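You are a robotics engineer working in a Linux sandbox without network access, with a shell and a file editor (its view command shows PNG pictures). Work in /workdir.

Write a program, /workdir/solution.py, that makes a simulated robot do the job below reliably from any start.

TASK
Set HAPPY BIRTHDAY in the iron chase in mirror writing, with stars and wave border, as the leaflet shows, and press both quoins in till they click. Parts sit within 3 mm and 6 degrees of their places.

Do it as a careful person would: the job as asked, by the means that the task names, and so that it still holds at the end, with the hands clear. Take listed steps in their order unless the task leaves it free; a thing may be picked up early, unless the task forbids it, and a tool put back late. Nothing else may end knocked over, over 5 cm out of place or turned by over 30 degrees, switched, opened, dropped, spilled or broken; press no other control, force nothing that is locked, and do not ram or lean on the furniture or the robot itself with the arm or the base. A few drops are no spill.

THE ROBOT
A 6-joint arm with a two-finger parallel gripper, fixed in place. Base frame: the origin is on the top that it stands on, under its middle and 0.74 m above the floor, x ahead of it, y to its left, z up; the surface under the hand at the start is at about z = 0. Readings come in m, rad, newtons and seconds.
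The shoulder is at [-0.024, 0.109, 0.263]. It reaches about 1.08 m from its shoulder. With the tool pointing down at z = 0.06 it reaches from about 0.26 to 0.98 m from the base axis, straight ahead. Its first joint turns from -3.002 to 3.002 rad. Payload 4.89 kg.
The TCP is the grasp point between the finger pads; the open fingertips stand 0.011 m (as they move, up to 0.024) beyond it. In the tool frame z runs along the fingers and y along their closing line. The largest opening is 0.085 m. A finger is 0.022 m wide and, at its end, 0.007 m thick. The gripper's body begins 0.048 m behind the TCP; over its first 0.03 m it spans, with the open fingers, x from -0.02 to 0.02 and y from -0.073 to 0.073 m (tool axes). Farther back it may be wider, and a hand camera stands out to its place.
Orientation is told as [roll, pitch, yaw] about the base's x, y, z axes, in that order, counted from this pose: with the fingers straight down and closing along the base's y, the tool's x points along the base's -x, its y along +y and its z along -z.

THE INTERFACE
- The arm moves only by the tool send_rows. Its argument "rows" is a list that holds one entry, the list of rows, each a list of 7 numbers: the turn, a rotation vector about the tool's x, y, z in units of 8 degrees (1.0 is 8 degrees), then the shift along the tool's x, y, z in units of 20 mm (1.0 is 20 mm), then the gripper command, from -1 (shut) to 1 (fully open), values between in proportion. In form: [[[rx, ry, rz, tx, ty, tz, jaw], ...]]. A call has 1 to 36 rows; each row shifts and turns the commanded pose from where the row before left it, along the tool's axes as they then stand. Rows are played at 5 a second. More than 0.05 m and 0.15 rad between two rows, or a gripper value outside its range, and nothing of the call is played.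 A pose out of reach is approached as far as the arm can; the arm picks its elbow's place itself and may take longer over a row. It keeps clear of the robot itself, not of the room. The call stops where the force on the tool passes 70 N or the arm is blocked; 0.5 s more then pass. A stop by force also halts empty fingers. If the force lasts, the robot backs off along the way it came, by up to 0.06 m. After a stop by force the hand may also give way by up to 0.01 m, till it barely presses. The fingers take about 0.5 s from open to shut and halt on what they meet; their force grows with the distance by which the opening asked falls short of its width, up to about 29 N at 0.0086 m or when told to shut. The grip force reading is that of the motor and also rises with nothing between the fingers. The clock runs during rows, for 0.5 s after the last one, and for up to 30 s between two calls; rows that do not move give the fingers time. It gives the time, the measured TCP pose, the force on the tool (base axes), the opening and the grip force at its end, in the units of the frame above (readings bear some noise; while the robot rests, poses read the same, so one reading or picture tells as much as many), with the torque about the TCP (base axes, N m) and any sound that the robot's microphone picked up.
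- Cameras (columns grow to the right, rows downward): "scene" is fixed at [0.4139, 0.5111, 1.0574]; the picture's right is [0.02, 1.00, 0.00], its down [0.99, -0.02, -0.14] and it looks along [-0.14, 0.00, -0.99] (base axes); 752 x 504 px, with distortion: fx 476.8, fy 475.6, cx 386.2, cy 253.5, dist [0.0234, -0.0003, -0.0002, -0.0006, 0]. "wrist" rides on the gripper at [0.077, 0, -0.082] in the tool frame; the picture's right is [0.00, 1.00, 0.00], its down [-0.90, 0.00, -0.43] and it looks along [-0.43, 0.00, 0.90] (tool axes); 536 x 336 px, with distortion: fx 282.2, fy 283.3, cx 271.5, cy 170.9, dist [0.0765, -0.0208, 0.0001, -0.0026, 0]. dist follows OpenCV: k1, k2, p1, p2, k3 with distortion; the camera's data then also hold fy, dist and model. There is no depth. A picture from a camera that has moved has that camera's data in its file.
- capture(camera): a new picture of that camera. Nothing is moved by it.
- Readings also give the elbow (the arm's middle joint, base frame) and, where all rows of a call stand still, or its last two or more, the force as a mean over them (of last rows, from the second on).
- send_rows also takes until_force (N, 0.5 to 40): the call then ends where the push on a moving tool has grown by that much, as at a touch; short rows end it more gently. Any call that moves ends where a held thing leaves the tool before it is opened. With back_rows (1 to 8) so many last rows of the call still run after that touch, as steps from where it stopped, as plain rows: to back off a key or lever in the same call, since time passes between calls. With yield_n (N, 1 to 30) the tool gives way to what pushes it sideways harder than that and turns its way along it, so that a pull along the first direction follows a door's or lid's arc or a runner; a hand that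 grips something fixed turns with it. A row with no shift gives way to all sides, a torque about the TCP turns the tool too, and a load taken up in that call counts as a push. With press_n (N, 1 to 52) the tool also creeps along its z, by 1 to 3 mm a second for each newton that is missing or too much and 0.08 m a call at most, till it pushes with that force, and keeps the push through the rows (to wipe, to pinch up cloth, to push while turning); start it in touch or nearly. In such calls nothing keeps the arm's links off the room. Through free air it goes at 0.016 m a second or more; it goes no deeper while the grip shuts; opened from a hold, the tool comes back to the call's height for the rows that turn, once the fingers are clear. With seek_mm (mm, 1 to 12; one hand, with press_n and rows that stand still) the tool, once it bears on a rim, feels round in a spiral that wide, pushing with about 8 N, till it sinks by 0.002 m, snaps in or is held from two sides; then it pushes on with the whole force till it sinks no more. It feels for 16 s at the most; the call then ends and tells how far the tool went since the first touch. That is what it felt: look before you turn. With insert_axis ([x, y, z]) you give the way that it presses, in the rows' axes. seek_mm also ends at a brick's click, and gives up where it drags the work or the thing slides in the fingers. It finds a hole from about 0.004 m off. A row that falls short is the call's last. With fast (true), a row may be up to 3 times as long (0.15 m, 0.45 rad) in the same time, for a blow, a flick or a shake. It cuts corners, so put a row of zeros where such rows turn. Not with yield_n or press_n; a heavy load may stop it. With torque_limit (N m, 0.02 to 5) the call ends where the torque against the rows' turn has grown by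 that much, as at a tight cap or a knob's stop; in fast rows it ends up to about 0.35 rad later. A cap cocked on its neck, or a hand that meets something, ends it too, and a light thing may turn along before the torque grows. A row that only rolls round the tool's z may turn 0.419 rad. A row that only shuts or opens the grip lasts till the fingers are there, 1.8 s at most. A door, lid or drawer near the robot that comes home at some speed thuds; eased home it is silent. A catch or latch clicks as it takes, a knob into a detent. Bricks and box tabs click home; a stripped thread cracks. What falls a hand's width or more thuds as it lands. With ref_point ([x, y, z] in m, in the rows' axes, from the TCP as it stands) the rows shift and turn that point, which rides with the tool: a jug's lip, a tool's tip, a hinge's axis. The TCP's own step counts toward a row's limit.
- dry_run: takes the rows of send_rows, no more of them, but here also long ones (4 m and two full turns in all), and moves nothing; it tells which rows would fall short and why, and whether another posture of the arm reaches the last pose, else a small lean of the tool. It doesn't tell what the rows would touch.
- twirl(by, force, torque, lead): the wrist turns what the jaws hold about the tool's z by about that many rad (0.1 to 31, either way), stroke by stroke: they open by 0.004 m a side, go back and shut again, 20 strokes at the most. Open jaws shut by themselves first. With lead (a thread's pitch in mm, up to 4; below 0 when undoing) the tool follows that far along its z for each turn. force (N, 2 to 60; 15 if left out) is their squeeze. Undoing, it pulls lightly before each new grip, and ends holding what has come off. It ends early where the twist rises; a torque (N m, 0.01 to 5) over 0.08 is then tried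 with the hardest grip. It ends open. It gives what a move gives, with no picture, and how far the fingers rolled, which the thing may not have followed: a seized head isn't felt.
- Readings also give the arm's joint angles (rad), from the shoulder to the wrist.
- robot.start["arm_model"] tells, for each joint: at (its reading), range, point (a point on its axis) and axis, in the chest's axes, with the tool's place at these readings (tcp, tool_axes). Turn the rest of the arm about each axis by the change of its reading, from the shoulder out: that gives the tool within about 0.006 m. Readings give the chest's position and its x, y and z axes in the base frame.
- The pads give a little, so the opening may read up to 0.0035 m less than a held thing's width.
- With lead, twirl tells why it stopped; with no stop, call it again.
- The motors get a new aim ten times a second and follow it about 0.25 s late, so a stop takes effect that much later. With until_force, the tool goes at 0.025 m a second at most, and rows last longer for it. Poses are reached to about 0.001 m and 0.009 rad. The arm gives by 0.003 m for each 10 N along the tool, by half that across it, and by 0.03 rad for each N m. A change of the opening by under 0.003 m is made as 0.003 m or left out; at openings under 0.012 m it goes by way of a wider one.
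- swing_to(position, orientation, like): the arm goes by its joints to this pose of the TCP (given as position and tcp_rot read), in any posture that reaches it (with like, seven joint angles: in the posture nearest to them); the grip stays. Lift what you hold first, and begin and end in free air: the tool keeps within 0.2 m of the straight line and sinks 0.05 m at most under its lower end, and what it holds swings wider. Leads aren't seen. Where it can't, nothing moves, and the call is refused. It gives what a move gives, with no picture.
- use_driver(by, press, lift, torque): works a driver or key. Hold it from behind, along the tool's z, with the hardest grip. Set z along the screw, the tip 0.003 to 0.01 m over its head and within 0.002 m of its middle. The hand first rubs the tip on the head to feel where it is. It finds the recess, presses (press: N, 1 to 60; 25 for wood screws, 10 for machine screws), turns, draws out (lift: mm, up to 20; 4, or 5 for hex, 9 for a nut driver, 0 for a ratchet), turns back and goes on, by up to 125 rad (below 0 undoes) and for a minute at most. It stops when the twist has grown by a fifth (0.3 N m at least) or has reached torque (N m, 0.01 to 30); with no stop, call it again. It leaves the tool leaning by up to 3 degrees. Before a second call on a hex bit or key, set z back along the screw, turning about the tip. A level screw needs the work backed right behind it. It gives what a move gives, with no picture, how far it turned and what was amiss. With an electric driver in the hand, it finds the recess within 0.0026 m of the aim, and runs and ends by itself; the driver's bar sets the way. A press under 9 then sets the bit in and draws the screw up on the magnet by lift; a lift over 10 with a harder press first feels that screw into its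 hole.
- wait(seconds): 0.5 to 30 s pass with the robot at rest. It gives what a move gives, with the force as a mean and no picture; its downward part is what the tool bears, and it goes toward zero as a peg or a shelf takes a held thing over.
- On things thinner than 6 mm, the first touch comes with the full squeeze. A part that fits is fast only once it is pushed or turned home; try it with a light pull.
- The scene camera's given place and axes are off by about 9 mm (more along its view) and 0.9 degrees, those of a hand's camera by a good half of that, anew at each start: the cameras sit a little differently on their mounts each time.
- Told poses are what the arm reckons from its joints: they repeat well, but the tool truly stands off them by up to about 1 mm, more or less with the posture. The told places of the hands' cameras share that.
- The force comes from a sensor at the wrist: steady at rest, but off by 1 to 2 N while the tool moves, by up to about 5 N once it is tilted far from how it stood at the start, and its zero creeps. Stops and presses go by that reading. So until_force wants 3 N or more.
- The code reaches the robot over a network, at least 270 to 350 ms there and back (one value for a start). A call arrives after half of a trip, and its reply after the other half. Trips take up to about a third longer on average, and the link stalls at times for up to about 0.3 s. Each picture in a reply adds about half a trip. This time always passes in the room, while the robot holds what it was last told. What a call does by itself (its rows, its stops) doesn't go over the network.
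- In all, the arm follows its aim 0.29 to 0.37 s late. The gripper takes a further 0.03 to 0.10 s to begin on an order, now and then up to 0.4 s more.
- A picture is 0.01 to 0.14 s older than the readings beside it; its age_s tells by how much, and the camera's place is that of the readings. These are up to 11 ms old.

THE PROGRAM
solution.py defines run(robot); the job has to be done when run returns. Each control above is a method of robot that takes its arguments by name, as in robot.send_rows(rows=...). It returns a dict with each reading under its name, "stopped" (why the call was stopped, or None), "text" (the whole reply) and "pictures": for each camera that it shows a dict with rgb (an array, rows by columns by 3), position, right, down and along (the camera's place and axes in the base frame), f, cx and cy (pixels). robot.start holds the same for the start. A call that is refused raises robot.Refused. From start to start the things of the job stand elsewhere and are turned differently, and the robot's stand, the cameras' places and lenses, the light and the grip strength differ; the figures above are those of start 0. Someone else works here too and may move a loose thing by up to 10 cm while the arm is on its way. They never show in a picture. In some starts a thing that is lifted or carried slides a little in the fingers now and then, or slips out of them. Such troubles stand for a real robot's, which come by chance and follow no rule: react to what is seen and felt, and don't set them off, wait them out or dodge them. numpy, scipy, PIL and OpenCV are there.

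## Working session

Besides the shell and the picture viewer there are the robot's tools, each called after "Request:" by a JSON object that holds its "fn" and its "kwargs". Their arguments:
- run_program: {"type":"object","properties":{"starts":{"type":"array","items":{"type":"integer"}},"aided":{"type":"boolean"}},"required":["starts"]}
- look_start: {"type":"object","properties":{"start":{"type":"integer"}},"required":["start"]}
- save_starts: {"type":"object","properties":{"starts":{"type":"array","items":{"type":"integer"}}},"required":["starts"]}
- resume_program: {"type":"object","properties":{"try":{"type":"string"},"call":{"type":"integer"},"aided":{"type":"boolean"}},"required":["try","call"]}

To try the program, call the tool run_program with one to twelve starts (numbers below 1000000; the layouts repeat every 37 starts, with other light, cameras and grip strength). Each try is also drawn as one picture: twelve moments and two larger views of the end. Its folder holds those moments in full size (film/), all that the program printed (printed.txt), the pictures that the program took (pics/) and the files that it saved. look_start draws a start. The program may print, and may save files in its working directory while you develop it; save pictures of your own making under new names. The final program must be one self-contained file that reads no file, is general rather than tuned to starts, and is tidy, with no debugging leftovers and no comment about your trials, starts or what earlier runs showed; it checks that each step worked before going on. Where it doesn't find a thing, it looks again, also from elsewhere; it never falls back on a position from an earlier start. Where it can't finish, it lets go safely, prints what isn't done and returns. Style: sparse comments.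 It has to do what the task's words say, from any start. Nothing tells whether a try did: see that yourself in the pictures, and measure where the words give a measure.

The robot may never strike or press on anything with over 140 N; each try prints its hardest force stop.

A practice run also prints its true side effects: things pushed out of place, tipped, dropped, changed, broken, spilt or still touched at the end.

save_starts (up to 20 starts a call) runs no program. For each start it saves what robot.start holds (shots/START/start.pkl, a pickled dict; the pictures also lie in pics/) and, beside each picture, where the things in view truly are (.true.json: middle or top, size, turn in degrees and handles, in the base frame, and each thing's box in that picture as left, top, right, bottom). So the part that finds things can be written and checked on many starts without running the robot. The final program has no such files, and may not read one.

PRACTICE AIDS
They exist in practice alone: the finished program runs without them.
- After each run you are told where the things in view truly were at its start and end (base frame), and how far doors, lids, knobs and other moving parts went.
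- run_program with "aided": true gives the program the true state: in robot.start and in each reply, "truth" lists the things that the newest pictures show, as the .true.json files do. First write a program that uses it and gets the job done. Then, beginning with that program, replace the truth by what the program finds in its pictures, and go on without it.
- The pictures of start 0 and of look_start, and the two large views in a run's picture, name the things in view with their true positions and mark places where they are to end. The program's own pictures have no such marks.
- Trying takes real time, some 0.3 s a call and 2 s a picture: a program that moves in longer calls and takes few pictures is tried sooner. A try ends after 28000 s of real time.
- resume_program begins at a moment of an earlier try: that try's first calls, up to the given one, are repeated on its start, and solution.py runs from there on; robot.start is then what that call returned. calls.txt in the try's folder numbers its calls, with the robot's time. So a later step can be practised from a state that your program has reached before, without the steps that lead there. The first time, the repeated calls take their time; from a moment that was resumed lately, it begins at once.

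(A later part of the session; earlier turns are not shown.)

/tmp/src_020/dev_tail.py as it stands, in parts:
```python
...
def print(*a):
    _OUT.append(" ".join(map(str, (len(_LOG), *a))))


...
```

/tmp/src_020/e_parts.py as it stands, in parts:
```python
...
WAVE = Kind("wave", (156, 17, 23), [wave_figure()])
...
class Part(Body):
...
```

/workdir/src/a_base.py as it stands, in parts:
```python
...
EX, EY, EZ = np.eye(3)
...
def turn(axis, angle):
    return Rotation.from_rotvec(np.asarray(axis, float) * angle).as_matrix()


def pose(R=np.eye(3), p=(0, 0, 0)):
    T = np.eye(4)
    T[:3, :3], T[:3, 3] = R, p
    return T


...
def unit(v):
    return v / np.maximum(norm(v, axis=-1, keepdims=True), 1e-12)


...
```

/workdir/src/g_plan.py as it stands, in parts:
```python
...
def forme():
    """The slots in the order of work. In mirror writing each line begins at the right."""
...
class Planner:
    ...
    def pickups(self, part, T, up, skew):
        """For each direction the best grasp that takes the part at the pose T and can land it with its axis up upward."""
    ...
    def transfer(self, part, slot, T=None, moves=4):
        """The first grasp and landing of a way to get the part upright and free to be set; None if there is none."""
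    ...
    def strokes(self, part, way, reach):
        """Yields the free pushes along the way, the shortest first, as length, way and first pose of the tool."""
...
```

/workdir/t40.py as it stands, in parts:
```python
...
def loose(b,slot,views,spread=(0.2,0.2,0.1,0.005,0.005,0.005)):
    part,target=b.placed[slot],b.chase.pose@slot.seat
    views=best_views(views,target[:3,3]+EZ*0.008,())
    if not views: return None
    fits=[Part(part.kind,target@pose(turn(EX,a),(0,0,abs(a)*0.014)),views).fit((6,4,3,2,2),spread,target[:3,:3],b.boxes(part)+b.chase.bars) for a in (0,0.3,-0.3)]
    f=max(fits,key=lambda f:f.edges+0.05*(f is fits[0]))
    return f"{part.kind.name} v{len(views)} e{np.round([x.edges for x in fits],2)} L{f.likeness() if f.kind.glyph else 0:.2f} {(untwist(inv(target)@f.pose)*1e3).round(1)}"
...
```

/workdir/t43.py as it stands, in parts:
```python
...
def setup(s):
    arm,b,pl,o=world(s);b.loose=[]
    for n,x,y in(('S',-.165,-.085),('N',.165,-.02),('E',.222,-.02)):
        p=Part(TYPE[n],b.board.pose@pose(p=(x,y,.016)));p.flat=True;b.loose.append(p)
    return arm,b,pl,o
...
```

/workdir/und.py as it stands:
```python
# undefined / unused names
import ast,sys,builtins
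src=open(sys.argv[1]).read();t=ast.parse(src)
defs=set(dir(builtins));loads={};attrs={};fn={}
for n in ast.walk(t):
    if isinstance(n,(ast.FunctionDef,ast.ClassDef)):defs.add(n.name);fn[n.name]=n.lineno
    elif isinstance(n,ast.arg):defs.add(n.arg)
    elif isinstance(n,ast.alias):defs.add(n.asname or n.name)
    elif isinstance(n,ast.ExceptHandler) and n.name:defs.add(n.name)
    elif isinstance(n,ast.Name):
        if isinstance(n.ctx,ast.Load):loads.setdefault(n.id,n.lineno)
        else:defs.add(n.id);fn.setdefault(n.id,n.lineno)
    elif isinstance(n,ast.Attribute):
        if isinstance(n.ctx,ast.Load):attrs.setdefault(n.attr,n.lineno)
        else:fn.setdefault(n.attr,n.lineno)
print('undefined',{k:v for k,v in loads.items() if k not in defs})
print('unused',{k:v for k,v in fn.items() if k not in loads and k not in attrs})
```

```bash
cd /workdir && export OMP_NUM_THREADS=1 && cat > t45.py <<'E'
exec(open('/workdir/t43.py').read().split("if __name__=='__main__':\n  from")[0])
arm,b,pl,o=setup(int(sys.argv[1]));B=b.board.pose
print(o)
for x in (-.08,.04):
  part=Part(WAVE,B@pose(turn(EX,np.pi/2),(x,.161,.004)));b.loose.append(part);T=part.pose
  for s in (1,-1):
    print(x,s,[(l,(B[:3,:3].T@t[:3,2]).round(2).tolist()) for l,w,t in pl.strokes(part,unit(T[:3,0]*(s,s,0)),part.half[0])])
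  b.loose.remove(part)
sl=forme()[-3]
for x in np.arange(-.45,.45,.06):
  part=Part(WAVE,B@pose(turn(EX,np.pi/2),(x,.161,.004)));b.loose.append(part)
  print(round(x,2),[len(pl.pickups(part,part.pose,u,0)) for u in (EZ,EX,-EX,EY)],bool(pl.transfer(part,sl)),flush=True);b.loose.remove(part)
E
(timeout 550 python3 t45.py 15 > o1.txt 2>&1 &  timeout 550 python3 t45.py 18 > o2.txt 2>&1; wait); cat o1.txt o2.txt
```

```text
[-0.561 -0.211 -0.004]
-0.08 1 [(0.03, [-0.0, 0.87, -0.5]), (0.05, [-0.0, 0.87, -0.5]), (0.08, [-0.0, 0.87, -0.5])]
-0.08 -1 [(0.03, [-0.87, 0.25, -0.43]), (0.05, [-0.87, 0.35, -0.35])]
0.04 1 [(0.03, [0.71, 0.5, -0.5])]
0.04 -1 [(0.03, [-0.71, 0.18, -0.68]), (0.05, [-0.71, 0.18, -0.68]), (0.08, [-0.71, 0.35, -0.61])]
-0.45 [0, 0, 0, 0] False
-0.39 [0, 0, 0, 0] False
-0.33 [0, 0, 0, 0] False
-0.27 [0, 0, 0, 0] False
-0.21 [0, 0, 0, 0] False
-0.15 [0, 0, 0, 0] False
-0.09 [0, 0, 0, 0] False
-0.03 [0, 0, 0, 0] False
0.03 [0, 0, 0, 0] False
0.09 [0, 0, 0, 0] False
0.15 [0, 0, 0, 0] False
0.21 [0, 0, 0, 2] True
0.27 [0, 0, 0, 6] True
0.33 [0, 0, 5, 13] True
0.39 [0, 0, 7, 11] True
0.45 [0, 0, 7, 7] True
[-0.561 -0.261 -0.004]
-0.08 1 [(0.03, [0.0, 0.71, -0.71]), (0.05, [0.0, 0.71, -0.71]), (0.08, [0.0, 0.71, -0.71]), (0.12, [0.0, 0.71, -0.71]), (0.16, [0.0, 0.71, -0.71]), (0.21, [0.0, 0.71, -0.71]), (0.26, [0.0, 0.71, -0.71]), (0.31, [0.0, 0.71, -0.71]), (0.37, [0.0, 0.71, -0.71])]
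-0.08 -1 [(0.03, [0.0, 0.71, -0.71]), (0.05, [0.0, 0.71, -0.71]), (0.08, [0.0, 0.71, -0.71]), (0.12, [0.0, 0.71, -0.71]), (0.16, [0.0, 0.71, -0.71]), (0.21, [0.0, 0.71, -0.71]), (0.26, [0.0, 0.71, -0.71]), (0.31, [-0.26, 0.68, -0.68]), (0.37, [-0.26, 0.68, -0.68])]
0.04 1 [(0.03, [0.0, 0.71, -0.71]), (0.05, [0.0, 0.71, -0.71]), (0.08, [0.0, 0.71, -0.71]), (0.12, [0.0, 0.71, -0.71]), (0.16, [0.0, 0.71, -0.71]), (0.21, [0.0, 0.71, -0.71]), (0.26, [0.0, 0.71, -0.71]), (0.31, [0.0, 0.71, -0.71]), (0.37, [0.0, 0.71, -0.71])]
0.04 -1 [(0.03, [-0.5, 0.22, -0.84]), (0.05, [-0.5, 0.22, -0.84]), (0.08, [0.0, 0.71, -0.71]), (0.12, [0.0, 0.71, -0.71]), (0.16, [0.0, 0.71, -0.71]), (0.21, [0.0, 0.71, -0.71]), (0.26, [0.0, 0.71, -0.71]), (0.31, [0.0, 0.71, -0.71]), (0.37, [0.0, 0.71, -0.71])]
-0.45 [0, 1, 0, 8] True
-0.39 [0, 0, 0, 2] True
-0.33 [0, 0, 0, 0] False
-0.27 [0, 0, 0, 0] False
-0.21 [0, 0, 0, 0] False
-0.15 [0, 0, 0, 0] False
-0.09 [0, 0, 0, 0] False
-0.03 [0, 0, 0, 0] False
0.03 [0, 0, 0, 0] False
0.09 [0, 0, 0, 0] False
0.15 [0, 0, 0, 0] False
0.21 [0, 0, 0, 6] True
0.27 [0, 0, 0, 6] True
0.33 [0, 0, 4, 9] True
0.39 [0, 0, 5, 5] True
0.45 [0, 0, 5, 5] True
```

```bash
cd /workdir && ./build.sh dev && python3 und.py solution.py; rm -rf /tmp/src_022; cp -r src /tmp/src_022; cat tr.sh; cat src/dev_tail.py
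```

```text
undefined {}
unused {'lettering': 432, '__getattr__': 2106, '_': 358, 'note': 1098}
#!/bin/bash
# troubles of a run
r=$1; shift
for d in runs/${r}_start*; do echo "== $d"; [ -f $d/out.txt ] && grep -h "Looking again\|SLID\|MISREAD\|ASKEW\|SHUN\|BACK OUT\|Trying\|shove\|short\|Traceback\|Not done\|^[0-9]* time" $d/out.txt | cut -c1-120 | awk '{k=$0; sub(/^[0-9]+ /,"",k); c[k]++; if(c[k]==1){o[++n]=k}; f[k]=f[k]","$1} END{for(i=1;i<=n;i++)print substr(f[o[i]],2,40),"|",o[i]}'; done


# ---- development wrapper ----
import pickle, time, traceback
np.set_printoptions(precision=1, suppress=True, linewidth=200)
_job = run
_LOG = []


def _fmt(x):
    if isinstance(x, Part):
        like = f" L{x.likeness():.2f}" if x.kind.glyph and x.views else ""
        return f"<{x.kind.name}{round(x.half[0]*2e3) if x.kind.name=='?' else ''} e{x.edges:.2f}{like} v{len(x.views)}{' sure'*bool(x.sure)}{' flat'*bool(x.flat)} {getattr(x,'note',[])[:4] or ''}>"
    if isinstance(x, np.ndarray):
        return str(x * 1e3) if np.abs(x).max() < 1.01 else str(x)
    if isinstance(x, float):
        return f"{x*1e3:.1f}m" if abs(x) < 0.1 else f"{x:.2f}"
    return str(x)


_OUT = []
_print = print


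def print(*a):
    _OUT.append(" ".join(map(str, (len(_LOG), *a))))


def log(*a):
    print(*map(_fmt, a))


class _Spy:
    def __init__(self, robot):
        self._r, self.start, self.Refused = robot, robot.start, robot.Refused

    def __getattr__(self, name):
        def call(**k):
            r = getattr(self._r, name)(**k)
            _LOG.append((name, k, r))
            if r.get("heard"):
                log("HEARD", r["heard"])
            return r
        return call


def run(robot):
    t0 = time.process_time()
    try:
        _job(_Spy(robot))
    except Exception:
        print(traceback.format_exc())
    print("time", [r["time"] for *_, r in _LOG if "time" in r][-1], "cpu", round(time.process_time() - t0), "calls", len(_LOG), "pictures", sum(n == "capture" for n, *_ in _LOG))
    open("out.txt", "w").write("\n".join(_OUT))
    _print(sum("Looking again" in x for x in _OUT), "troubles;", *_OUT[-2:])
    if type(robot).__name__ != "Replay":
        for _, _, r in _LOG:
            for p in r.get("pictures", {}).values():
                p.pop("rgb")
        pickle.dump((robot.start, _LOG), open("log.pkl", "wb"))
```

Request:
{"fn": "run_program", "kwargs": {"starts": [126,111,116,123,132,144], "aided": true}}

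```text
start 126: the program ran to its end; ended at 1764 s after 629 calls; force stops 0; side effects: none; picture: runs/022_start126/film.png
truly, at the start (base frame, m): iron chase middle [0.528, -0.305, 0.019], turned -125.0 degrees; star block middle [0.42, -0.058, 0.021], turned -39.0 degrees; letter h block middle [0.511, -0.108, 0.021], turned 54.0 degrees; letter a block middle [0.696, -0.517, 0.021], turned 40.0 degrees; letter p block middle [0.276, -0.362, 0.012], turned -38.0 degrees; letter p block middle [0.449, -0.12, 0.021], turned 97.0 degrees; letter y block middle [0.853, -0.311, 0.01], turned 4.0 degrees; star block middle [0.837, -0.515, 0.011], turned 114.0 degrees; letter b block middle [0.732, -0.365, 0.021], turned 71.0 degrees; letter i block middle [0.205, -0.094, 0.021], turned -68.0 degrees; letter r block middle [0.764, -0.458, 0.021], turned 13.0 degrees; letter t block middle [0.328, -0.25, 0.017], turned -39.0 degrees; letter h block middle [0.602, -0.424, 0.021], turned -45.0 degrees; letter d block middle [0.345, -0.047, 0.021], turned -73.0 degrees; letter a block middle [0.759, -0.572, 0.017], turned -90.0 degrees; letter y block middle [0.448, 0.042, 0.021], turned -31.0 degrees
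truly, at the end (base frame, m): iron chase middle [0.528, -0.305, 0.019], turned -125.0 degrees; star block middle [0.526, -0.387, 0.029], turned -125.0 degrees; letter h block middle [0.52, -0.306, 0.029], turned -126.0 degrees; letter a block middle [0.548, -0.356, 0.029], turned -125.0 degrees; letter p block middle [0.559, -0.341, 0.029], turned -125.0 degrees; letter p block middle [0.57, -0.326, 0.029], turned -126.0 degrees; letter y block middle [0.551, -0.262, 0.029], turned -125.0 degrees; star block middle [0.593, -0.292, 0.029], turned -125.0 degrees; letter b block middle [0.483, -0.359, 0.029], turned -125.0 degrees; letter i block middle [0.491, -0.347, 0.029], turned -125.0 degrees; letter r block middle [0.5, -0.334, 0.029], turned -125.0 degrees; letter t block middle [0.51, -0.32, 0.029], turned -125.0 degrees; letter h block middle [0.537, -0.371, 0.029], turned -125.0 degrees; letter d block middle [0.53, -0.292, 0.029], turned -126.0 degrees; letter a block middle [0.54, -0.278, 0.029], turned -126.0 degrees; letter y block middle [0.581, -0.31, 0.029], turned -126.0 degrees
0 troubles; 629 The forme is set, and both quoins have clicked. 629 time 1763.4 cpu 323 calls 629 pictures 156

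start 111: the program ran to its end; ended at 1072 s after 447 calls; force stops 0; side effects: none; picture: runs/022_start111/film.png
truly, at the start (base frame, m): iron chase middle [0.201, 0.59, 0.019], turned 45.0 degrees; star block middle [-0.012, 0.49, 0.021], turned 51.0 degrees; letter h block middle [0.039, 0.525, 0.021], turned 0.0 degrees; letter a block middle [0.377, 0.627, 0.021], turned 85.0 degrees; letter p block middle [0.271, 0.375, 0.012], turned -119.0 degrees; letter p block middle [0.016, 0.589, 0.021], turned -87.0 degrees; letter y block middle [0.333, 0.848, 0.021], turned -55.0 degrees; star block middle [0.433, 0.866, 0.021], turned 174.0 degrees; letter b block middle [0.261, 0.764, 0.021], turned 39.0 degrees; letter i block middle [0.272, 0.439, 0.012], turned 43.0 degrees; letter r block middle [0.295, 0.896, 0.021], turned 113.0 degrees; letter t block middle [0.012, 0.433, 0.021], turned -118.0 degrees; letter h block middle [0.453, 0.764, 0.021], turned 53.0 degrees; letter d block middle [-0.033, 0.34, 0.021], turned 130.0 degrees; letter a block middle [0.377, 0.711, 0.021], turned 82.0 degrees; letter y block middle [-0.098, 0.441, 0.021], turned 176.0 degrees
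truly, at the end (base frame, m): iron chase middle [0.202, 0.591, 0.019], turned 45.0 degrees; star block middle [0.217, 0.671, 0.029], turned 45.0 degrees; letter h block middle [0.203, 0.657, 0.029], turned 45.0 degrees; letter a block middle [0.191, 0.644, 0.029], turned 45.0 degrees; letter p block middle [0.164, 0.617, 0.029], turned 45.0 degrees; letter p block middle [0.178, 0.631, 0.029], turned 45.0 degrees; letter y block middle [0.15, 0.604, 0.029], turned 45.0 degrees; star block middle [0.136, 0.589, 0.029], turned 45.0 degrees; letter b block middle [0.256, 0.636, 0.029], turned 45.0 degrees; letter i block middle [0.245, 0.626, 0.029], turned 45.0 degrees; letter r block middle [0.234, 0.614, 0.029], turned 45.0 degrees; letter t block middle [0.222, 0.602, 0.029], turned 45.0 degrees; letter h block middle [0.21, 0.59, 0.029], turned 45.0 degrees; letter d block middle [0.198, 0.578, 0.029], turned 45.0 degrees; letter a block middle [0.185, 0.566, 0.029], turned 45.0 degrees; letter y block middle [0.172, 0.552, 0.029], turned 45.0 degrees
1 troubles; 447 The forme is set, and both quoins have clicked. 447 time 1071.4 cpu 152 calls 447 pictures 114

start 116: the program ran to its end; ended at 1340 s after 504 calls; force stops 0; side effects: none; picture: runs/022_start116/film.png
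truly, at the start (base frame, m): iron chase middle [0.467, -0.287, 0.015], turned -41.0 degrees; star block middle [0.452, 0.123, 0.021], turned -9.0 degrees; letter h block middle [0.692, -0.228, 0.021], turned -149.0 degrees; letter a block middle [0.787, -0.465, 0.021], turned -165.0 degrees; letter p block middle [0.34, 0.051, 0.021], turned -88.0 degrees; letter p block middle [0.677, -0.17, 0.021], turned -136.0 degrees; letter y block middle [0.921, -0.383, 0.021], turned -141.0 degrees; star block middle [0.85, -0.36, 0.021], turned -71.0 degrees; letter b block middle [0.6, -0.017, 0.021], turned 115.0 degrees; letter i block middle [0.342, -0.049, 0.021], turned -12.0 degrees; letter r block middle [0.934, -0.277, 0.012], turned 63.0 degrees; letter t block middle [0.42, -0.023, 0.021], turned -83.0 degrees; letter h block middle [0.606, -0.419, 0.009], turned 179.0 degrees; letter d block middle [0.255, -0.168, 0.012], turned 81.0 degrees; letter a block middle [0.75, -0.44, 0.021], turned -42.0 degrees; letter y block middle [0.529, 0.098, 0.021], turned 79.0 degrees
truly, at the end (base frame, m): iron chase middle [0.466, -0.288, 0.015], turned -42.0 degrees; star block middle [0.46, -0.223, 0.028], turned -42.0 degrees; letter h block middle [0.532, -0.287, 0.028], turned -42.0 degrees; letter a block middle [0.439, -0.274, 0.024], turned -42.0 degrees; letter p block middle [0.49, -0.25, 0.028], turned -42.0 degrees; letter p block middle [0.504, -0.263, 0.028], turned -42.0 degrees; letter y block middle [0.425, -0.261, 0.024], turned -42.0 degrees; star block middle [0.546, -0.3, 0.028], turned -42.0 degrees; letter b block middle [0.514, -0.34, 0.024], turned -42.0 degrees; letter i block middle [0.503, -0.331, 0.024], turned 138.0 degrees; letter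 r block middle [0.491, -0.32, 0.024], turned -42.0 degrees; letter t block middle [0.478, -0.309, 0.024], turned -42.0 degrees; letter h block middle [0.465, -0.298, 0.024], turned -42.0 degrees; letter d block middle [0.452, -0.286, 0.024], turned -42.0 degrees; letter a block middle [0.518, -0.275, 0.028], turned -42.0 degrees; letter y block middle [0.475, -0.237, 0.028], turned -42.0 degrees
1 troubles; 504 The forme is set, and both quoins have clicked. 504 time 1339.1 cpu 182 calls 504 pictures 125

start 123: the program ran to its end; ended at 1212 s after 481 calls; force stops 0; side effects: none; picture: runs/022_start123/film.png
truly, at the start (base frame, m): iron chase middle [0.549, 0.164, 0.016], turned -95.0 degrees; star block middle [0.321, 0.375, 0.021], turned -165.0 degrees; letter h block middle [0.444, 0.326, 0.021], turned 3.0 degrees; letter a block middle [0.782, 0.225, 0.021], turned -6.0 degrees; letter p block middle [0.244, 0.22, 0.021], turned 132.0 degrees; letter p block middle [0.371, 0.437, 0.021], turned -29.0 degrees; letter y block middle [0.818, 0.361, 0.021], turned 48.0 degrees; star block middle [0.907, 0.402, 0.021], turned 148.0 degrees; letter b block middle [0.608, 0.313, 0.021], turned 157.0 degrees; letter i block middle [0.416, 0.138, 0.012], turned -146.0 degrees; letter r block middle [0.885, 0.346, 0.021], turned 17.0 degrees; letter t block middle [0.324, 0.305, 0.021], turned -45.0 degrees; letter h block middle [0.725, 0.225, 0.021], turned 0.0 degrees; letter d block middle [0.313, 0.156, 0.018], turned 162.0 degrees; letter a block middle [0.839, 0.225, 0.021], turned 3.0 degrees; letter y block middle [0.209, 0.353, 0.021], turned -80.0 degrees
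truly, at the end (base frame, m): iron chase middle [0.549, 0.161, 0.016], turned -95.0 degrees; star block middle [0.588, 0.09, 0.021], turned -95.0 degrees; letter h block middle [0.542, 0.156, 0.026], turned -95.0 degrees; letter a block middle [0.591, 0.127, 0.024], turned -95.0 degrees; letter p block middle [0.595, 0.164, 0.027], turned -95.0 degrees; letter p block middle [0.593, 0.145, 0.025], turned -95.0 degrees; letter y block middle [0.597, 0.184, 0.028], turned -95.0 degrees; star block middle [0.598, 0.205, 0.03], turned -95.0 degrees; letter b block middle [0.537, 0.091, 0.021], turned -95.0 degrees; letter i block middle [0.538, 0.106, 0.022], turned -95.0 degrees; letter r block middle [0.539, 0.122, 0.023], turned -95.0 degrees; letter t block middle [0.54, 0.139, 0.025], turned -95.0 degrees; letter h block middle [0.59, 0.109, 0.023], turned -95.0 degrees; letter d block middle [0.543, 0.173, 0.027], turned -95.0 degrees; letter a block middle [0.545, 0.19, 0.029], turned -95.0 degrees; letter y block middle [0.547, 0.209, 0.03], turned -95.0 degrees
3 troubles; 481 The forme is set, and both quoins have clicked. 481 time 1210.7 cpu 162 calls 481 pictures 123

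start 132: the program ran to its end; ended at 1433 s after 547 calls; force stops 0; side effects: none; picture: runs/022_start132/film.png
truly, at the start (base frame, m): iron chase middle [0.205, -0.542, 0.017], turned 88.0 degrees; star block middle [0.367, -0.281, 0.021], turned -172.0 degrees; letter h block middle [0.355, -0.67, 0.021], turned -87.0 degrees; letter a block middle [0.204, -0.769, 0.021], turned 25.0 degrees; letter p block middle [0.155, -0.286, 0.017], turned 44.0 degrees; letter p block middle [0.431, -0.41, 0.021], turned 0.0 degrees; letter y block middle [0.446, -0.885, 0.021], turned 134.0 degrees; star block middle [0.285, -0.927, 0.021], turned 33.0 degrees; letter b block middle [0.366, -0.762, 0.021], turned 25.0 degrees; letter i block middle [0.183, -0.404, 0.021], turned 16.0 degrees; letter r block middle [0.431, -0.802, 0.021], turned -50.0 degrees; letter t block middle [0.233, -0.283, 0.021], turned -157.0 degrees; letter h block middle [0.242, -0.847, 0.021], turned -106.0 degrees; letter d block middle [0.234, -0.232, 0.021], turned 15.0 degrees; letter a block middle [0.146, -0.704, 0.009], turned 164.0 degrees; letter y block middle [0.412, -0.242, 0.021], turned 20.0 degrees
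truly, at the end (base frame, m): iron chase middle [0.205, -0.542, 0.017], turned 88.0 degrees; star block middle [0.161, -0.473, 0.027], turned 88.0 degrees; letter h block middle [0.16, -0.493, 0.027], turned 88.0 degrees; letter a block middle [0.16, -0.511, 0.027], turned 89.0 degrees; letter p block middle [0.159, -0.548, 0.027], turned 89.0 degrees; letter p block middle [0.159, -0.529, 0.027], turned 89.0 degrees; letter y block middle [0.21, -0.591, 0.028], turned 88.0 degrees; star block middle [0.158, -0.589, 0.026], turned 89.0 degrees; letter b block middle [0.213, -0.472, 0.028], turned 88.0 degrees; letter i block middle [0.213, -0.486, 0.028], turned 88.0 degrees; letter r block middle [0.212, -0.502, 0.028], turned 88.0 degrees; letter t block middle [0.211, -0.52, 0.028], turned 88.0 degrees; letter h block middle [0.211, -0.537, 0.028], turned 88.0 degrees; letter d block middle [0.211, -0.554, 0.028], turned 88.0 degrees; letter a block middle [0.21, -0.572, 0.028], turned 88.0 degrees; letter y block middle [0.158, -0.568, 0.027], turned 88.0 degrees
3 troubles; 547 The forme is set, and both quoins have clicked. 547 time 1432.5 cpu 183 calls 547 pictures 137

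start 144: the program ran to its end; ended at 894 s after 379 calls; force stops 0; side effects: none; picture: runs/022_start144/film.png
truly, at the start (base frame, m): iron chase middle [0.536, -0.299, 0.017], turned 44.0 degrees; star block middle [0.502, 0.085, 0.021], turned 49.0 degrees; letter h block middle [0.724, -0.086, 0.021], turned 95.0 degrees; letter a block middle [0.825, -0.48, 0.021], turned 166.0 degrees; letter p block middle [0.308, -0.174, 0.012], turned 162.0 degrees; letter p block middle [0.495, -0.099, 0.021], turned -158.0 degrees; letter y block middle [0.832, -0.375, 0.021], turned -39.0 degrees; star block middle [0.873, -0.26, 0.021], turned 119.0 degrees; letter b block middle [0.765, -0.219, 0.021], turned -124.0 degrees; letter i block middle [0.287, -0.256, 0.012], turned -159.0 degrees; letter r block middle [0.849, -0.432, 0.021], turned -82.0 degrees; letter t block middle [0.449, -0.011, 0.021], turned -67.0 degrees; letter h block middle [0.695, -0.385, 0.021], turned 106.0 degrees; letter d block middle [0.299, -0.018, 0.021], turned -6.0 degrees; letter a block middle [0.646, -0.361, 0.021], turned 99.0 degrees; wave border middle [0.682, -0.11, 0.021], turned -45.0 degrees
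truly, at the end (base frame, m): iron chase middle [0.536, -0.3, 0.017], turned 44.0 degrees; star block middle [0.47, -0.302, 0.023], turned 44.0 degrees; letter h block middle [0.544, -0.302, 0.027], turned 44.0 degrees; letter a block middle [0.519, -0.326, 0.024], turned 45.0 degrees; letter p block middle [0.499, -0.274, 0.026], turned 44.0 degrees; letter p block middle [0.512, -0.26, 0.028], turned 44.0 degrees; letter y block middle [0.485, -0.287, 0.025], turned 44.0 degrees; star block middle [0.552, -0.221, 0.032], turned 44.0 degrees; letter b block middle [0.59, -0.256, 0.033], turned 44.0 degrees; letter i block middle [0.58, -0.267, 0.031], turned -136.0 degrees; letter r block middle [0.568, -0.278, 0.03], turned 44.0 degrees; letter t block middle [0.556, -0.29, 0.029], turned 44.0 degrees; letter h block middle [0.538, -0.235, 0.031], turned 44.0 degrees; letter d block middle [0.532, -0.314, 0.026], turned 45.0 degrees; letter a block middle [0.525, -0.248, 0.029], turned 44.0 degrees; letter y block middle [0.506, -0.34, 0.023], turned 45.0 degrees
0 troubles; 379 The forme is set, and both quoins have clicked. 379 time 892.8 cpu 116 calls 379 pictures 93
```

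```bash
cd /workdir && ./tr.sh 022; grep -h "shift <wave\|shift <quoin" runs/022_start126/out.txt | cut -c1-220
```

```text
== runs/022_start111
275 | Looking again: 'D' is not between the fingers as planned
447 | time 1071.4 cpu 152 calls 447 pictures 114
== runs/022_start116
118 | Looking again: 'P' is not between the fingers as planned
265 | SLID
504 | time 1339.1 cpu 182 calls 504 pictures 125
== runs/022_start123
158 | short [ 4.7  0.5 -9.4  1.6 -2.6 -0.1]
243 | Looking again: 'T' is not between the fingers as planned
273 | SLID
289 | Looking again: stopped in row 9: the held thing left the tool; the commanded pose is now the measured one
381 | Looking again: stopped in row 4: the held thing left the tool; the commanded pose is now the measured one
481 | time 1210.7 cpu 162 calls 481 pictures 123
== runs/022_start126
11,11,11 | Trying another viewpoint: no free path
505 | shove <quoin e0.66 v3 sure flat [0.62, 0.53, 0.52, 0.33]> [1000.   -0.    0.] [-182.2  132.7   13.5]
629 | time 1763.4 cpu 323 calls 629 pictures 156
== runs/022_start132
95 | Looking again: stopped in row 4: the held thing left the tool; the commanded pose is now the measured one
392 | Looking again: stopped in row 1: the held thing left the tool; the commanded pose is now the measured one
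450 | Looking again: a part is not where it was put down
535 | short [ 6.5 -3.5  6.   0.3 -0.7  3.6]
544 | short [-3.2  3.6  0.2 -1.9 -1.1  2.3]
547 | time 1432.5 cpu 183 calls 547 pictures 137
== runs/022_start144
379 | time 892.8 cpu 116 calls 379 pictures 93
471 shift <wave e0.76 L0.95 v3 sure flat > [   0.   -0. 1000.] [-62.1 128.8  16. ] lean 0.34 0.34 to [   0.    0. 1000.] [  60. -240.    7.] 
528 shift <quoin e0.68 v3 sure flat [0.75, 0.63, 0.38, 0.33]> [1000.   -0.   -0.] [ 46.4 107.8  13.5] lean 0.64 0.77 to [   0.    0. 1000.] [-150.    30.    15.5] 
559 shift <quoin e0.73 v3 sure flat [0.72, 0.58, 0.5, 0.41]> [-1000.    -0.     0.] [-138.1  120.4   13.5] lean 0.77 0.77 to [-1000.     0.     0.] [  60.  -240.     4.5] 
578 shift <quoin e0.54 v4 sure flat [0.68, 0.58, 0.31, 0.25]> [1000.   -0.   -0.] [  60.8 -238.9    4.5] lean 0.50 0.87 to [   0.    0. 1000.] [-150.    30.    15.5] 
```

View /workdir/runs/022_start126/film.png

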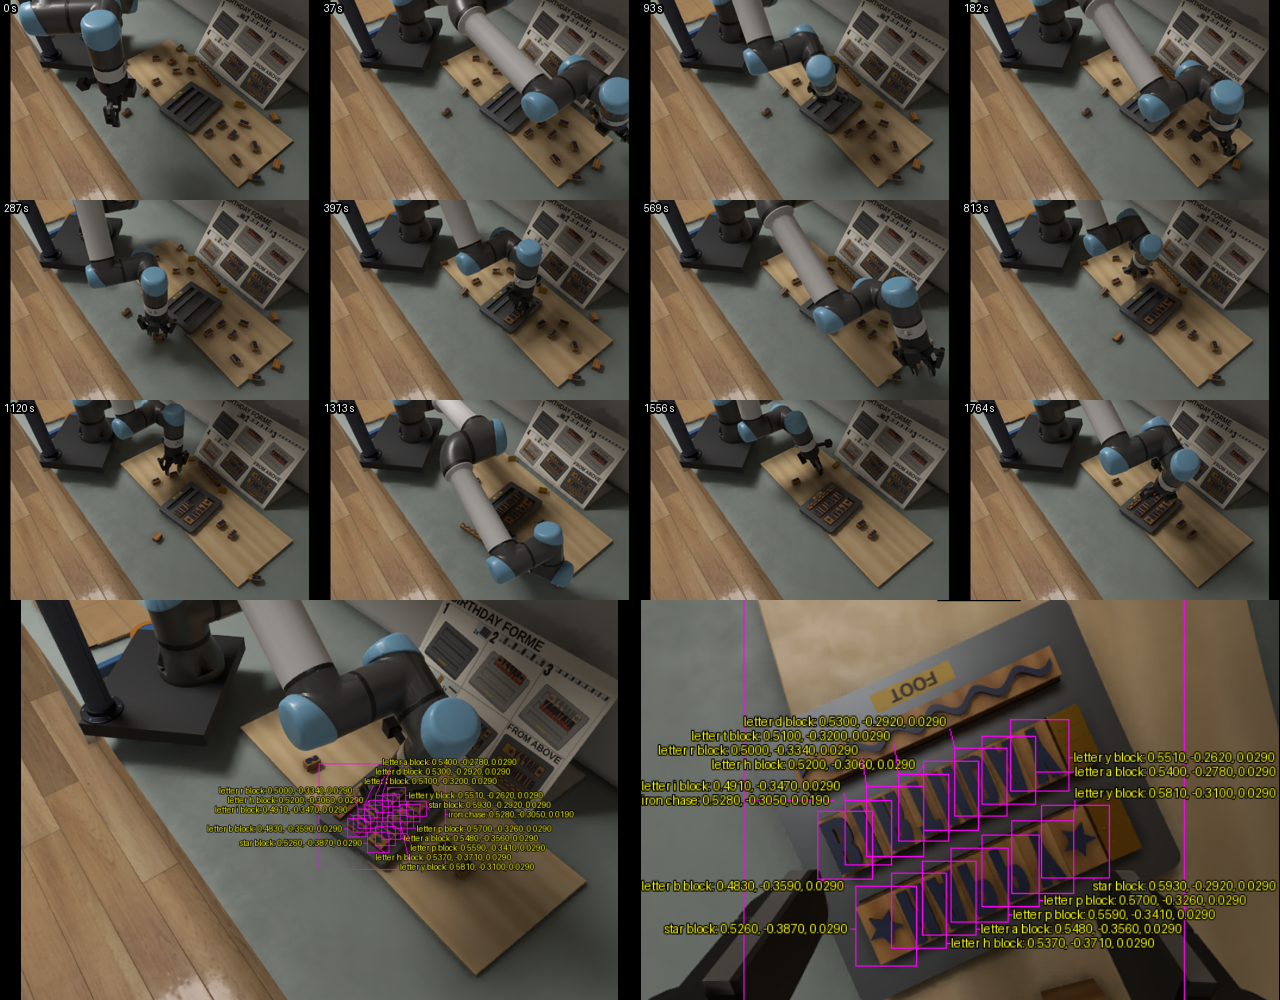

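```bash
cd /workdir && for a in "111 268 300" "116 112 135" "123 238 262" "132 388 470"; do set -- $a; echo "== $1"; awk -v a=$2 -v b=$3 '$1>=a && $1<=b' runs/022_start$1/out.txt | grep -v " part <" | cut -c1-200; done
```

```text
== 111
270 seated H True <H e0.84 L0.98 v1 > [ 0.3 -3.1  5.1 -0.7  0.2 -0.3] [ 55.5  67.8 111.4]
272 confirm D True <D e0.80 L0.97 v1 flat > [ 0.   0.   1.4  0.1  0.7 -0. ]
274 grip 0.0m 34.0m [ 2.  -2.   0.5  0.2 -0.1 -0. ]
275 Looking again: 'D' is not between the fingers as planned
275 trouble 633.10 
288 confirm D True <D e0.81 L0.97 v1 flat > [ 0.  -0.  -2.5  0.3 -0.  -0. ]
290 grip 33.9m 34.0m [-2.   2.  -3.2 -0.2  0.   0.4]
293 inspect True <D e0.57 L0.88 v1 > [-0.  32.9 -0.   0.6  0.5  0.6]
293 chase [ 61.5  65.8 116.4] [ 0.   0.  -1.4  0.1 -0.1  0. ]
294 brink False [-5.4 -0.1 14.3] bias 0.0m
295 sink 4 True [-4.9 -0.2  0.2] [-0.1, 0.1, 1.5]
297 slide False [1.4 0.4 2.1] [-2.3, 0.5, 1.7]
300 seated D True <D e0.80 L0.98 v1 > [-27.   -0.7  -7.6  -0.6   0.2  -0.5] [ 56.   76.2 116.1]
== 116
113 seated A True <A e0.85 L0.99 v1 > [-49.9 -10.3 -14.5  -1.1   0.2   0.9] [44.2 58.2 95.3]
115 confirm P True <P e0.85 L0.96 v1 flat > [-0.  -0.  -3.6 -0.4  0.5 -0. ]
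117 grip 0.0m 34.0m [ 2.   2.  -5.2 -0.4 -0.  -0. ]
118 Looking again: 'P' is not between the fingers as planned
118 trouble 348.30 
129 confirm P True <P e0.84 L0.96 v1 flat > [-0.  -0.  -2.7 -0.3  0.  -0. ]
131 grip 34.1m 34.0m [ 1.   2.   1.5 -0.6  0.1 -0.1]
134 inspect True <P e0.58 L0.85 v1 > [ 0.1 38.  -0.1 -0.1  0.7 -1.3]
134 chase [ 42.7  85.1 107.2] [-0.  -0.  -1.9  0.4 -0.3  0. ]
135 brink False [-4.  -1.  14.5] bias -0.5m
== 123
238 seated R True <R e0.77 L0.97 v1 > [ -3.6  -7.2 -10.   -0.8   0.3   0.1] [ 65.6  83.6 129.4]
240 confirm T True <T e0.90 L0.97 v1 flat > [-0.  -0.  -6.7 -0.   0.3  0. ]
242 grip 0.0m 34.0m [ 0.  -3.   0.7 -0.4 -0.2  0.1]
243 Looking again: 'T' is not between the fingers as planned
243 trouble 594.00 
254 confirm T True <T e0.89 L0.96 v1 flat > [-0.  -0.  -4.  -0.1  0.2  0. ]
256 grip 34.1m 34.0m [-2.   0.  -0.1 -0.6 -0.2  0.9]
259 inspect True <T e0.77 L0.84 v1 > [ -0.2 -72.    0.2  -1.6  -0.   -0.1]
259 chase [ 81.9  85.3 146.6] [ 0.   0.  -0.7  0.3  0.1  0. ]
260 brink False [-4.6  0.7 14.1] bias 0.6m
261 sink 4 False [-4.2  1.2  0.4] [-1.3, 0.8, 2.0]
== 132
388 confirm wave True <wave e0.78 L0.97 v1 flat > [ 0.  -0.  -2.  -0.1 -0.7  0. ]
390 grip 16.7m 17.0m [ 1.8 -0.1  0.2  0.3  0.3  0.2]
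392 Looking again: stopped in row 1: the held thing left the tool; the commanded pose is now the measured one
392 trouble 993.10 
403 shift <wave e0.79 L0.95 v2 sure flat > [  -0.   -0. 1000.] [ 20.4 126.6  16. ] lean 0.77 0.77 to [   0.    0. 1000.] [-240.   90.   16.] 
406 confirm wave True <wave e0.73 L0.98 v1 flat > [-0.  -0.  -1.3 -0.5  0.2  0. ]
408 grip 16.7m 17.0m [-2.8  1.9 -1.4  0.9  0.4 -0.7]
412 inspect True <wave e0.80 L0.95 v1 > [-0.1  7.6  0.3  0.5  0.7 -0.8]
418 staged <wave e0.54 L0.96 v1 sure flat > [  -0.   -0. 1000.] [-1.5  2.  -5.5  0.4 -0.4 -0. ]
420 confirm wave True <wave e0.71 L0.97 v1 flat > [ 0.   0.   1.6  0.5 -0.   0. ]
422 grip 16.7m 17.0m [ 3.  -3.   1.9  0.4  0.3  0.3]
425 inspect True <wave e0.73 L0.95 v1 > [-0.1  3.7  1.6  0.4  0.4 -0.3]
425 chase [ 72.5  78.4 133.7] [ 0.   0.  -2.7  0.1  0.1  0. ]
426 brink False [-4.7  0.8 14.4] bias 0.4m
427 sink 4 False [-3.8  0.4  3.5] [0.8, 0.2, 0.5]
428 slide True [0.6 0.3 9.3] [-0.9, -0.6, -0.2]
429 slide False [ 1.1  0.2 10.1] [-5.6, 0.1, -0.2]
430 level False [0.5 0.1 3.8] [-0.19, 0.06, -0.04]
431 down [ 0.4  0.4 -0.6] [-0.23, 0.08, 0.03]
434 seated wave True <wave e0.74 L0.95 v1 > [-46.8   4.5   2.7   0.8  -1.   -0.1] [ 75.9  73.3 134.6]
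434 shift <quoin e0.51 v4 sure flat [0.62, 0.44, 0.41, 0.3]> [1000.    0.   -0.] [-80.3  19.   13.5] lean 0.87 0.50 to [   0.    0. 1000.] [-60.   60.   15.5] 
436 confirm quoin True <quoin e0.85 v1 flat > [-14.1  -0.   -0.   -0.    0.    0.9]
438 grip 34.0m 34.0m [ 3.9  3.6  3.4 -0.1  0.6  0.6]
443 inspect True <quoin e0.70 v1 > [-0.1 -1.   0.1 -1.4 -0.  -1.3]
450 staged None None [-3.5  3.2  1.3 -0.2  0.1  1.1]
450 Looking again: a part is not where it was put down
450 trouble 1187.00 
467 confirm quoin True <quoin e0.83 v1 flat > [ 0.  -0.  -5.   0.7 -0.4 -0. ]
469 grip 34.0m 34.0m [ 2.  -0.  -1.5 -0.4  0.6  0.4]
```

Request:
{"fn": "run_program", "kwargs": {"starts": [149,151,152,155,158,159], "aided": true}}

```text
start 149: the program ran to its end; ended at 1042 s after 432 calls; force stops 0; side effects: none; picture: runs/023_start149/film.png
truly, at the start (base frame, m): iron chase middle [0.237, 0.555, 0.019], turned 45.0 degrees; star block middle [0.007, 0.431, 0.021], turned -136.0 degrees; letter h block middle [-0.029, 0.532, 0.021], turned -126.0 degrees; letter a block middle [0.429, 0.677, 0.021], turned 39.0 degrees; letter p block middle [0.045, 0.385, 0.021], turned 50.0 degrees; letter p block middle [0.056, 0.486, 0.021], turned 122.0 degrees; letter y block middle [0.427, 0.745, 0.021], turned 20.0 degrees; star block middle [0.468, 0.846, 0.021], turned 122.0 degrees; letter b block middle [0.226, 0.771, 0.021], turned 70.0 degrees; letter i block middle [0.219, 0.361, 0.016], turned -150.0 degrees; letter r block middle [0.402, 0.87, 0.021], turned -74.0 degrees; letter t block middle [0.251, 0.398, 0.017], turned 64.0 degrees; letter h block middle [0.389, 0.636, 0.021], turned 45.0 degrees; letter d block middle [0.395, 0.48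, 0.012], turned -97.0 degrees; letter a block middle [0.509, 0.775, 0.021], turned 149.0 degrees; letter y block middle [-0.101, 0.467, 0.021], turned 174.0 degrees
truly, at the end (base frame, m): iron chase middle [0.237, 0.555, 0.019], turned 45.0 degrees; star block middle [0.253, 0.635, 0.029], turned 45.0 degrees; letter h block middle [0.246, 0.555, 0.029], turned 45.0 degrees; letter a block middle [0.226, 0.609, 0.029], turned 45.0 degrees; letter p block middle [0.2, 0.582, 0.029], turned 45.0 degrees; letter p block middle [0.213, 0.596, 0.029], turned 45.0 degrees; letter y block middle [0.186, 0.568, 0.029], turned 45.0 degrees; star block middle [0.171, 0.554, 0.029], turned 45.0 degrees; letter b block middle [0.292, 0.6, 0.029], turned 45.0 degrees; letter i block middle [0.281, 0.59, 0.029], turned -135.0 degrees; letter r block middle [0.27, 0.579, 0.029], turned 45.0 degrees; letter t block middle [0.257, 0.567, 0.029], turned 45.0 degrees; letter h block middle [0.239, 0.622, 0.029], turned 45.0 degrees; letter d block middle [0.233, 0.542, 0.029], turned 45.0 degrees; letter a block middle [0.221, 0.53, 0.029], turned 45.0 degrees; letter y block middle [0.208, 0.516, 0.029], turned 45.0 degrees
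0 troubles; 432 The forme is set, and both quoins have clicked. 432 time 1041.0 cpu 179 calls 432 pictures 109

start 151: the program ran to its end; ended at 1186 s after 484 calls; force stops 0; side effects: none; picture: runs/023_start151/film.png
truly, at the start (base frame, m): iron chase middle [0.244, -0.591, 0.019], turned -4.0 degrees; star block middle [0.45, -0.271, 0.021], turned -101.0 degrees; letter h block middle [0.416, -0.434, 0.021], turned 113.0 degrees; letter a block middle [0.203, -0.785, 0.021], turned 44.0 degrees; letter p block middle [0.193, -0.278, 0.021], turned 29.0 degrees; letter p block middle [0.293, -0.431, 0.021], turned -93.0 degrees; letter y block middle [0.361, -0.798, 0.021], turned 37.0 degrees; star block middle [0.406, -0.865, 0.021], turned 102.0 degrees; letter b block middle [0.355, -0.725, 0.021], turned -96.0 degrees; letter i block middle [0.321, -0.234, 0.021], turned 106.0 degrees; letter r block middle [0.298, -0.877, 0.021], turned -70.0 degrees; letter t block middle [0.234, -0.194, 0.021], turned -121.0 degrees; letter h block middle [0.214, -0.908, 0.021], turned 5.0 degrees; letter d block middle [0.132, -0.471, 0.012], turned -92.0 degrees; letter a block middle [0.218, -0.716, 0.021], turned 140.0 degrees; letter y block middle [0.328, -0.179, 0.018], turned -164.0 degrees
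truly, at the end (base frame, m): iron chase middle [0.245, -0.591, 0.019], turned -4.0 degrees; star block middle [0.316, -0.551, 0.029], turned -4.0 degrees; letter h block middle [0.296, -0.55, 0.029], turned -4.0 degrees; letter a block middle [0.214, -0.595, 0.029], turned -4.0 degrees; letter p block middle [0.241, -0.545, 0.029], turned -4.0 degrees; letter p block middle [0.26, -0.547, 0.029], turned -4.0 degrees; letter y block middle [0.221, -0.544, 0.029], turned -4.0 degrees; star block middle [0.2, -0.542, 0.029], turned -4.0 degrees; letter b block middle [0.314, -0.603, 0.029], turned -4.0 degrees; letter i block middle [0.299, -0.602, 0.029], turned 176.0 degrees; letter r block middle [0.283, -0.601, 0.029], turned -4.0 degrees; letter t block middle [0.266, -0.6, 0.029], turned -4.0 degrees; letter h block middle [0.249, -0.598, 0.029], turned -4.0 degrees; letter d block middle [0.232, -0.597, 0.029], turned -4.0 degrees; letter a block middle [0.278, -0.548, 0.029], turned -4.0 degrees; letter y block middle [0.195, -0.594, 0.029], turned -4.0 degrees
0 troubles; 484 The forme is set, and both quoins have clicked. 484 time 1184.8 cpu 175 calls 484 pictures 118

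start 152: the program ran to its end; ended at 1181 s after 475 calls; force stops 0; side effects: none; picture: runs/023_start152/film.png
truly, at the start (base frame, m): iron chase middle [0.237, 0.562, 0.019], turned -132.0 degrees; star block middle [-0.085, 0.533, 0.021], turned 57.0 degrees; letter h block middle [-0.041, 0.554, 0.021], turned 57.0 degrees; letter a block middle [0.401, 0.599, 0.009], turned 98.0 degrees; letter p block middle [0.285, 0.363, 0.012], turned -137.0 degrees; letter p block middle [0.063, 0.575, 0.021], turned -142.0 degrees; letter y block middle [0.435, 0.853, 0.021], turned 57.0 degrees; star block middle [0.27, 0.866, 0.021], turned 83.0 degrees; letter b block middle [0.182, 0.844, 0.008], turned 165.0 degrees; letter i block middle [-0.028, 0.366, 0.021], turned -127.0 degrees; letter r block middle [0.287, 0.924, 0.021], turned -154.0 degrees; letter t block middle [0.244, 0.339, 0.012], turned 174.0 degrees; letter h block middle [0.353, 0.672, 0.021], turned 45.0 degrees; letter d block middle [0.11, 0.382, 0.021], turned 124.0 degrees; letter a block middle [0.456, 0.798, 0.021], turned 66.0 degrees; letter y block middle [-0.134, 0.444, 0.021], turned 17.0 degrees
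truly, at the end (base frame, m): iron chase middle [0.236, 0.562, 0.019], turned -132.0 degrees; star block middle [0.303, 0.568, 0.029], turned -132.0 degrees; letter h block middle [0.228, 0.563, 0.029], turned -132.0 degrees; letter a block middle [0.251, 0.589, 0.029], turned -132.0 degrees; letter p block middle [0.275, 0.538, 0.029], turned -132.0 degrees; letter p block middle [0.263, 0.523, 0.029], turned -132.0 degrees; letter y block middle [0.264, 0.603, 0.029], turned -132.0 degrees; star block middle [0.225, 0.482, 0.029], turned -132.0 degrees; letter b block middle [0.185, 0.515, 0.029], turned -132.0 degrees; letter i block middle [0.195, 0.525, 0.029], turned -132.0 degrees; letter r block middle [0.205, 0.537, 0.029], turned -132.0 degrees; letter t block middle [0.217, 0.55, 0.029], turned -132.0 degrees; letter h block middle [0.238, 0.496, 0.029], turned -132.0 degrees; letter d block middle [0.24, 0.576, 0.029], turned -132.0 degrees; letter a block middle [0.25, 0.509, 0.029], turned -132.0 degrees; letter y block middle [0.289, 0.552, 0.029], turned -132.0 degrees
0 troubles; 475 The forme is set, and both quoins have clicked. 475 time 1180.8 cpu 192 calls 475 pictures 119

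start 155: the program ran to its end; ended at 1207 s after 479 calls; force stops 0; side effects: none; picture: runs/023_start155/film.png
truly, at the start (base frame, m): iron chase middle [0.59, -0.202, 0.019], turned -45.0 degrees; star block middle [0.468, 0.093, 0.021], turned -105.0 degrees; letter h block middle [0.519, -0.061, 0.021], turned 149.0 degrees; letter a block middle [0.6, -0.41, 0.012], turned 37.0 degrees; letter p block middle [0.349, 0.058, 0.021], turned 123.0 degrees; letter p block middle [0.613, 0.006, 0.021], turned 117.0 degrees; letter y block middle [0.881, -0.397, 0.021], turned 140.0 degrees; star block middle [0.832, -0.421, 0.021], turned 67.0 degrees; letter b block middle [0.761, -0.242, 0.021], turned -158.0 degrees; letter i block middle [0.375, 0.015, 0.021], turned 93.0 degrees; letter r block middle [0.883, -0.281, 0.021], turned 17.0 degrees; letter t block middle [0.443, -0.168, 0.021], turned 128.0 degrees; letter h block middle [0.672, -0.354, 0.021], turned -45.0 degrees; letter d block middle [0.303, -0.107, 0.009], turned 43.0 degrees; letter a block middle [0.71, -0.406, 0.021], turned 44.0 degrees; letter y block middle [0.488, 0.175, 0.017], turned 97.0 degrees
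truly, at the end (base frame, m): iron chase middle [0.591, -0.202, 0.019], turned -45.0 degrees; star block middle [0.671, -0.218, 0.029], turned -45.0 degrees; letter h block middle [0.657, -0.204, 0.029], turned -45.0 degrees; letter a block middle [0.644, -0.191, 0.029], turned -45.0 degrees; letter p block middle [0.617, -0.164, 0.029], turned -45.0 degrees; letter p block middle [0.631, -0.178, 0.029], turned -45.0 degrees; letter y block middle [0.552, -0.172, 0.029], turned -45.0 degrees; star block middle [0.589, -0.136, 0.029], turned -45.0 degrees; letter b block middle [0.635, -0.256, 0.029], turned -45.0 degrees; letter i block middle [0.625, -0.246, 0.029], turned 135.0 degrees; letter r block middle [0.614, -0.235, 0.029], turned -45.0 degrees; letter t block middle [0.602, -0.222, 0.029], turned -45.0 degrees; letter h block middle [0.59, -0.21, 0.029], turned -45.0 degrees; letter d block middle [0.578, -0.198, 0.029], turned -45.0 degrees; letter a block middle [0.565, -0.186, 0.029], turned -45.0 degrees; letter y block middle [0.604, -0.15, 0.029], turned -45.0 degrees
1 troubles; 479 The forme is set, and both quoins have clicked. 479 time 1206.1 cpu 189 calls 479 pictures 119

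start 158: the program ran to its end; ended at 1363 s after 532 calls; force stops 0; side effects: none; picture: runs/023_start158/film.png
truly, at the start (base frame, m): iron chase middle [0.201, 0.59, 0.019], turned 45.0 degrees; star block middle [-0.11, 0.427, 0.021], turned -56.0 degrees; letter h block middle [0.075, 0.709, 0.021], turned 5.0 degrees; letter a block middle [0.394, 0.712, 0.021], turned 39.0 degrees; letter p block middle [0.013, 0.392, 0.021], turned 115.0 degrees; letter p block middle [0.074, 0.5, 0.021], turned 60.0 degrees; letter y block middle [0.39, 0.89, 0.021], turned 113.0 degrees; star block middle [0.468, 0.857, 0.019], turned -20.0 degrees; letter b block middle [0.276, 0.749, 0.021], turned 116.0 degrees; letter i block middle [-0.078, 0.351, 0.021], turned 23.0 degrees; letter r block middle [0.341, 0.935, 0.021], turned 157.0 degrees; letter t block middle [0.337, 0.466, 0.012], turned -18.0 degrees; letter h block middle [0.353, 0.672, 0.021], turned 45.0 degrees; letter d block middle [0.186, 0.401, 0.017], turned 92.0 degrees; letter a block middle [0.434, 0.752, 0.021], turned 48.0 degrees; letter y block middle [-0.086, 0.499, 0.021], turned -3.0 degrees
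truly, at the end (base frame, m): iron chase middle [0.202, 0.591, 0.019], turned 45.0 degrees; star block middle [0.217, 0.671, 0.029], turned 45.0 degrees; letter h block middle [0.21, 0.59, 0.029], turned 45.0 degrees; letter a block middle [0.191, 0.644, 0.029], turned 45.0 degrees; letter p block middle [0.164, 0.618, 0.029], turned 45.0 degrees; letter p block middle [0.178, 0.631, 0.029], turned 45.0 degrees; letter y block middle [0.172, 0.552, 0.029], turned 45.0 degrees; star block middle [0.136, 0.589, 0.029], turned 45.0 degrees; letter b block middle [0.256, 0.636, 0.029], turned 45.0 degrees; letter i block middle [0.245, 0.626, 0.029], turned 45.0 degrees; letter r block middle [0.234, 0.614, 0.029], turned 45.0 degrees; letter t block middle [0.222, 0.602, 0.029], turned 45.0 degrees; letter h block middle [0.203, 0.657, 0.029], turned 45.0 degrees; letter d block middle [0.197, 0.578, 0.029], turned 45.0 degrees; letter a block middle [0.185, 0.566, 0.029], turned 45.0 degrees; letter y block middle [0.15, 0.604, 0.029], turned 45.0 degrees
4 troubles; 532 The forme is set, and both quoins have clicked. 532 time 1362.8 cpu 256 calls 532 pictures 140

start 159: the program ran to its end; ended at 1080 s after 426 calls; force stops 0; side effects: none; picture: runs/023_start159/film.png
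truly, at the start (base frame, m): iron chase middle [0.573, -0.262, 0.019], turned 127.0 degrees; star block middle [0.419, 0.134, 0.021], turned -154.0 degrees; letter h block middle [0.572, 0.05, 0.021], turned 108.0 degrees; letter a block middle [0.706, -0.421, 0.021], turned 107.0 degrees; letter p block middle [0.341, 0.055, 0.021], turned -64.0 degrees; letter p block middle [0.605, -0.107, 0.021], turned -43.0 degrees; letter y block middle [0.889, -0.25, 0.021], turned -98.0 degrees; star block middle [0.873, -0.37, 0.021], turned -34.0 degrees; letter b block middle [0.715, -0.087, 0.021], turned 36.0 degrees; letter i block middle [0.392, 0.083, 0.021], turned -178.0 degrees; letter r block middle [0.933, -0.305, 0.021], turned -51.0 degrees; letter t block middle [0.465, -0.079, 0.021], turned -122.0 degrees; letter h block middle [0.672, -0.354, 0.021], turned -45.0 degrees; letter d block middle [0.414, -0.017, 0.021], turned 56.0 degrees; letter a block middle [0.812, -0.477, 0.021], turned -119.0 degrees; letter y block middle [0.505, 0.117, 0.021], turned 142.0 degrees
truly, at the end (base frame, m): iron chase middle [0.573, -0.261, 0.019], turned 127.0 degrees; star block middle [0.566, -0.328, 0.029], turned 127.0 degrees; letter h block middle [0.507, -0.251, 0.029], turned 127.0 degrees; letter a block middle [0.518, -0.265, 0.029], turned 127.0 degrees; letter p block middle [0.541, -0.295, 0.029], turned 127.0 degrees; letter p block middle [0.53, -0.28, 0.029], turned 127.0 degrees; letter y block middle [0.553, -0.311, 0.029], turned 127.0 degrees; star block middle [0.496, -0.235, 0.029], turned 127.0 degrees; letter b block middle [0.536, -0.202, 0.029], turned 127.0 degrees; letter i block middle [0.544, -0.214, 0.029], turned 127.0 degrees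; letter r block middle [0.554, -0.226, 0.029], turned 127.0 degrees; letter t block middle [0.564, -0.24, 0.029], turned 127.0 degrees; letter h block middle [0.574, -0.253, 0.029], turned 127.0 degrees; letter d block middle [0.585, -0.267, 0.029], turned 127.0 degrees; letter a block middle [0.596, -0.281, 0.029], turned 127.0 degrees; letter y block middle [0.608, -0.297, 0.029], turned 127.0 degrees
0 troubles; 426 The forme is set, and both quoins have clicked. 426 time 1079.7 cpu 166 calls 426 pictures 105
```

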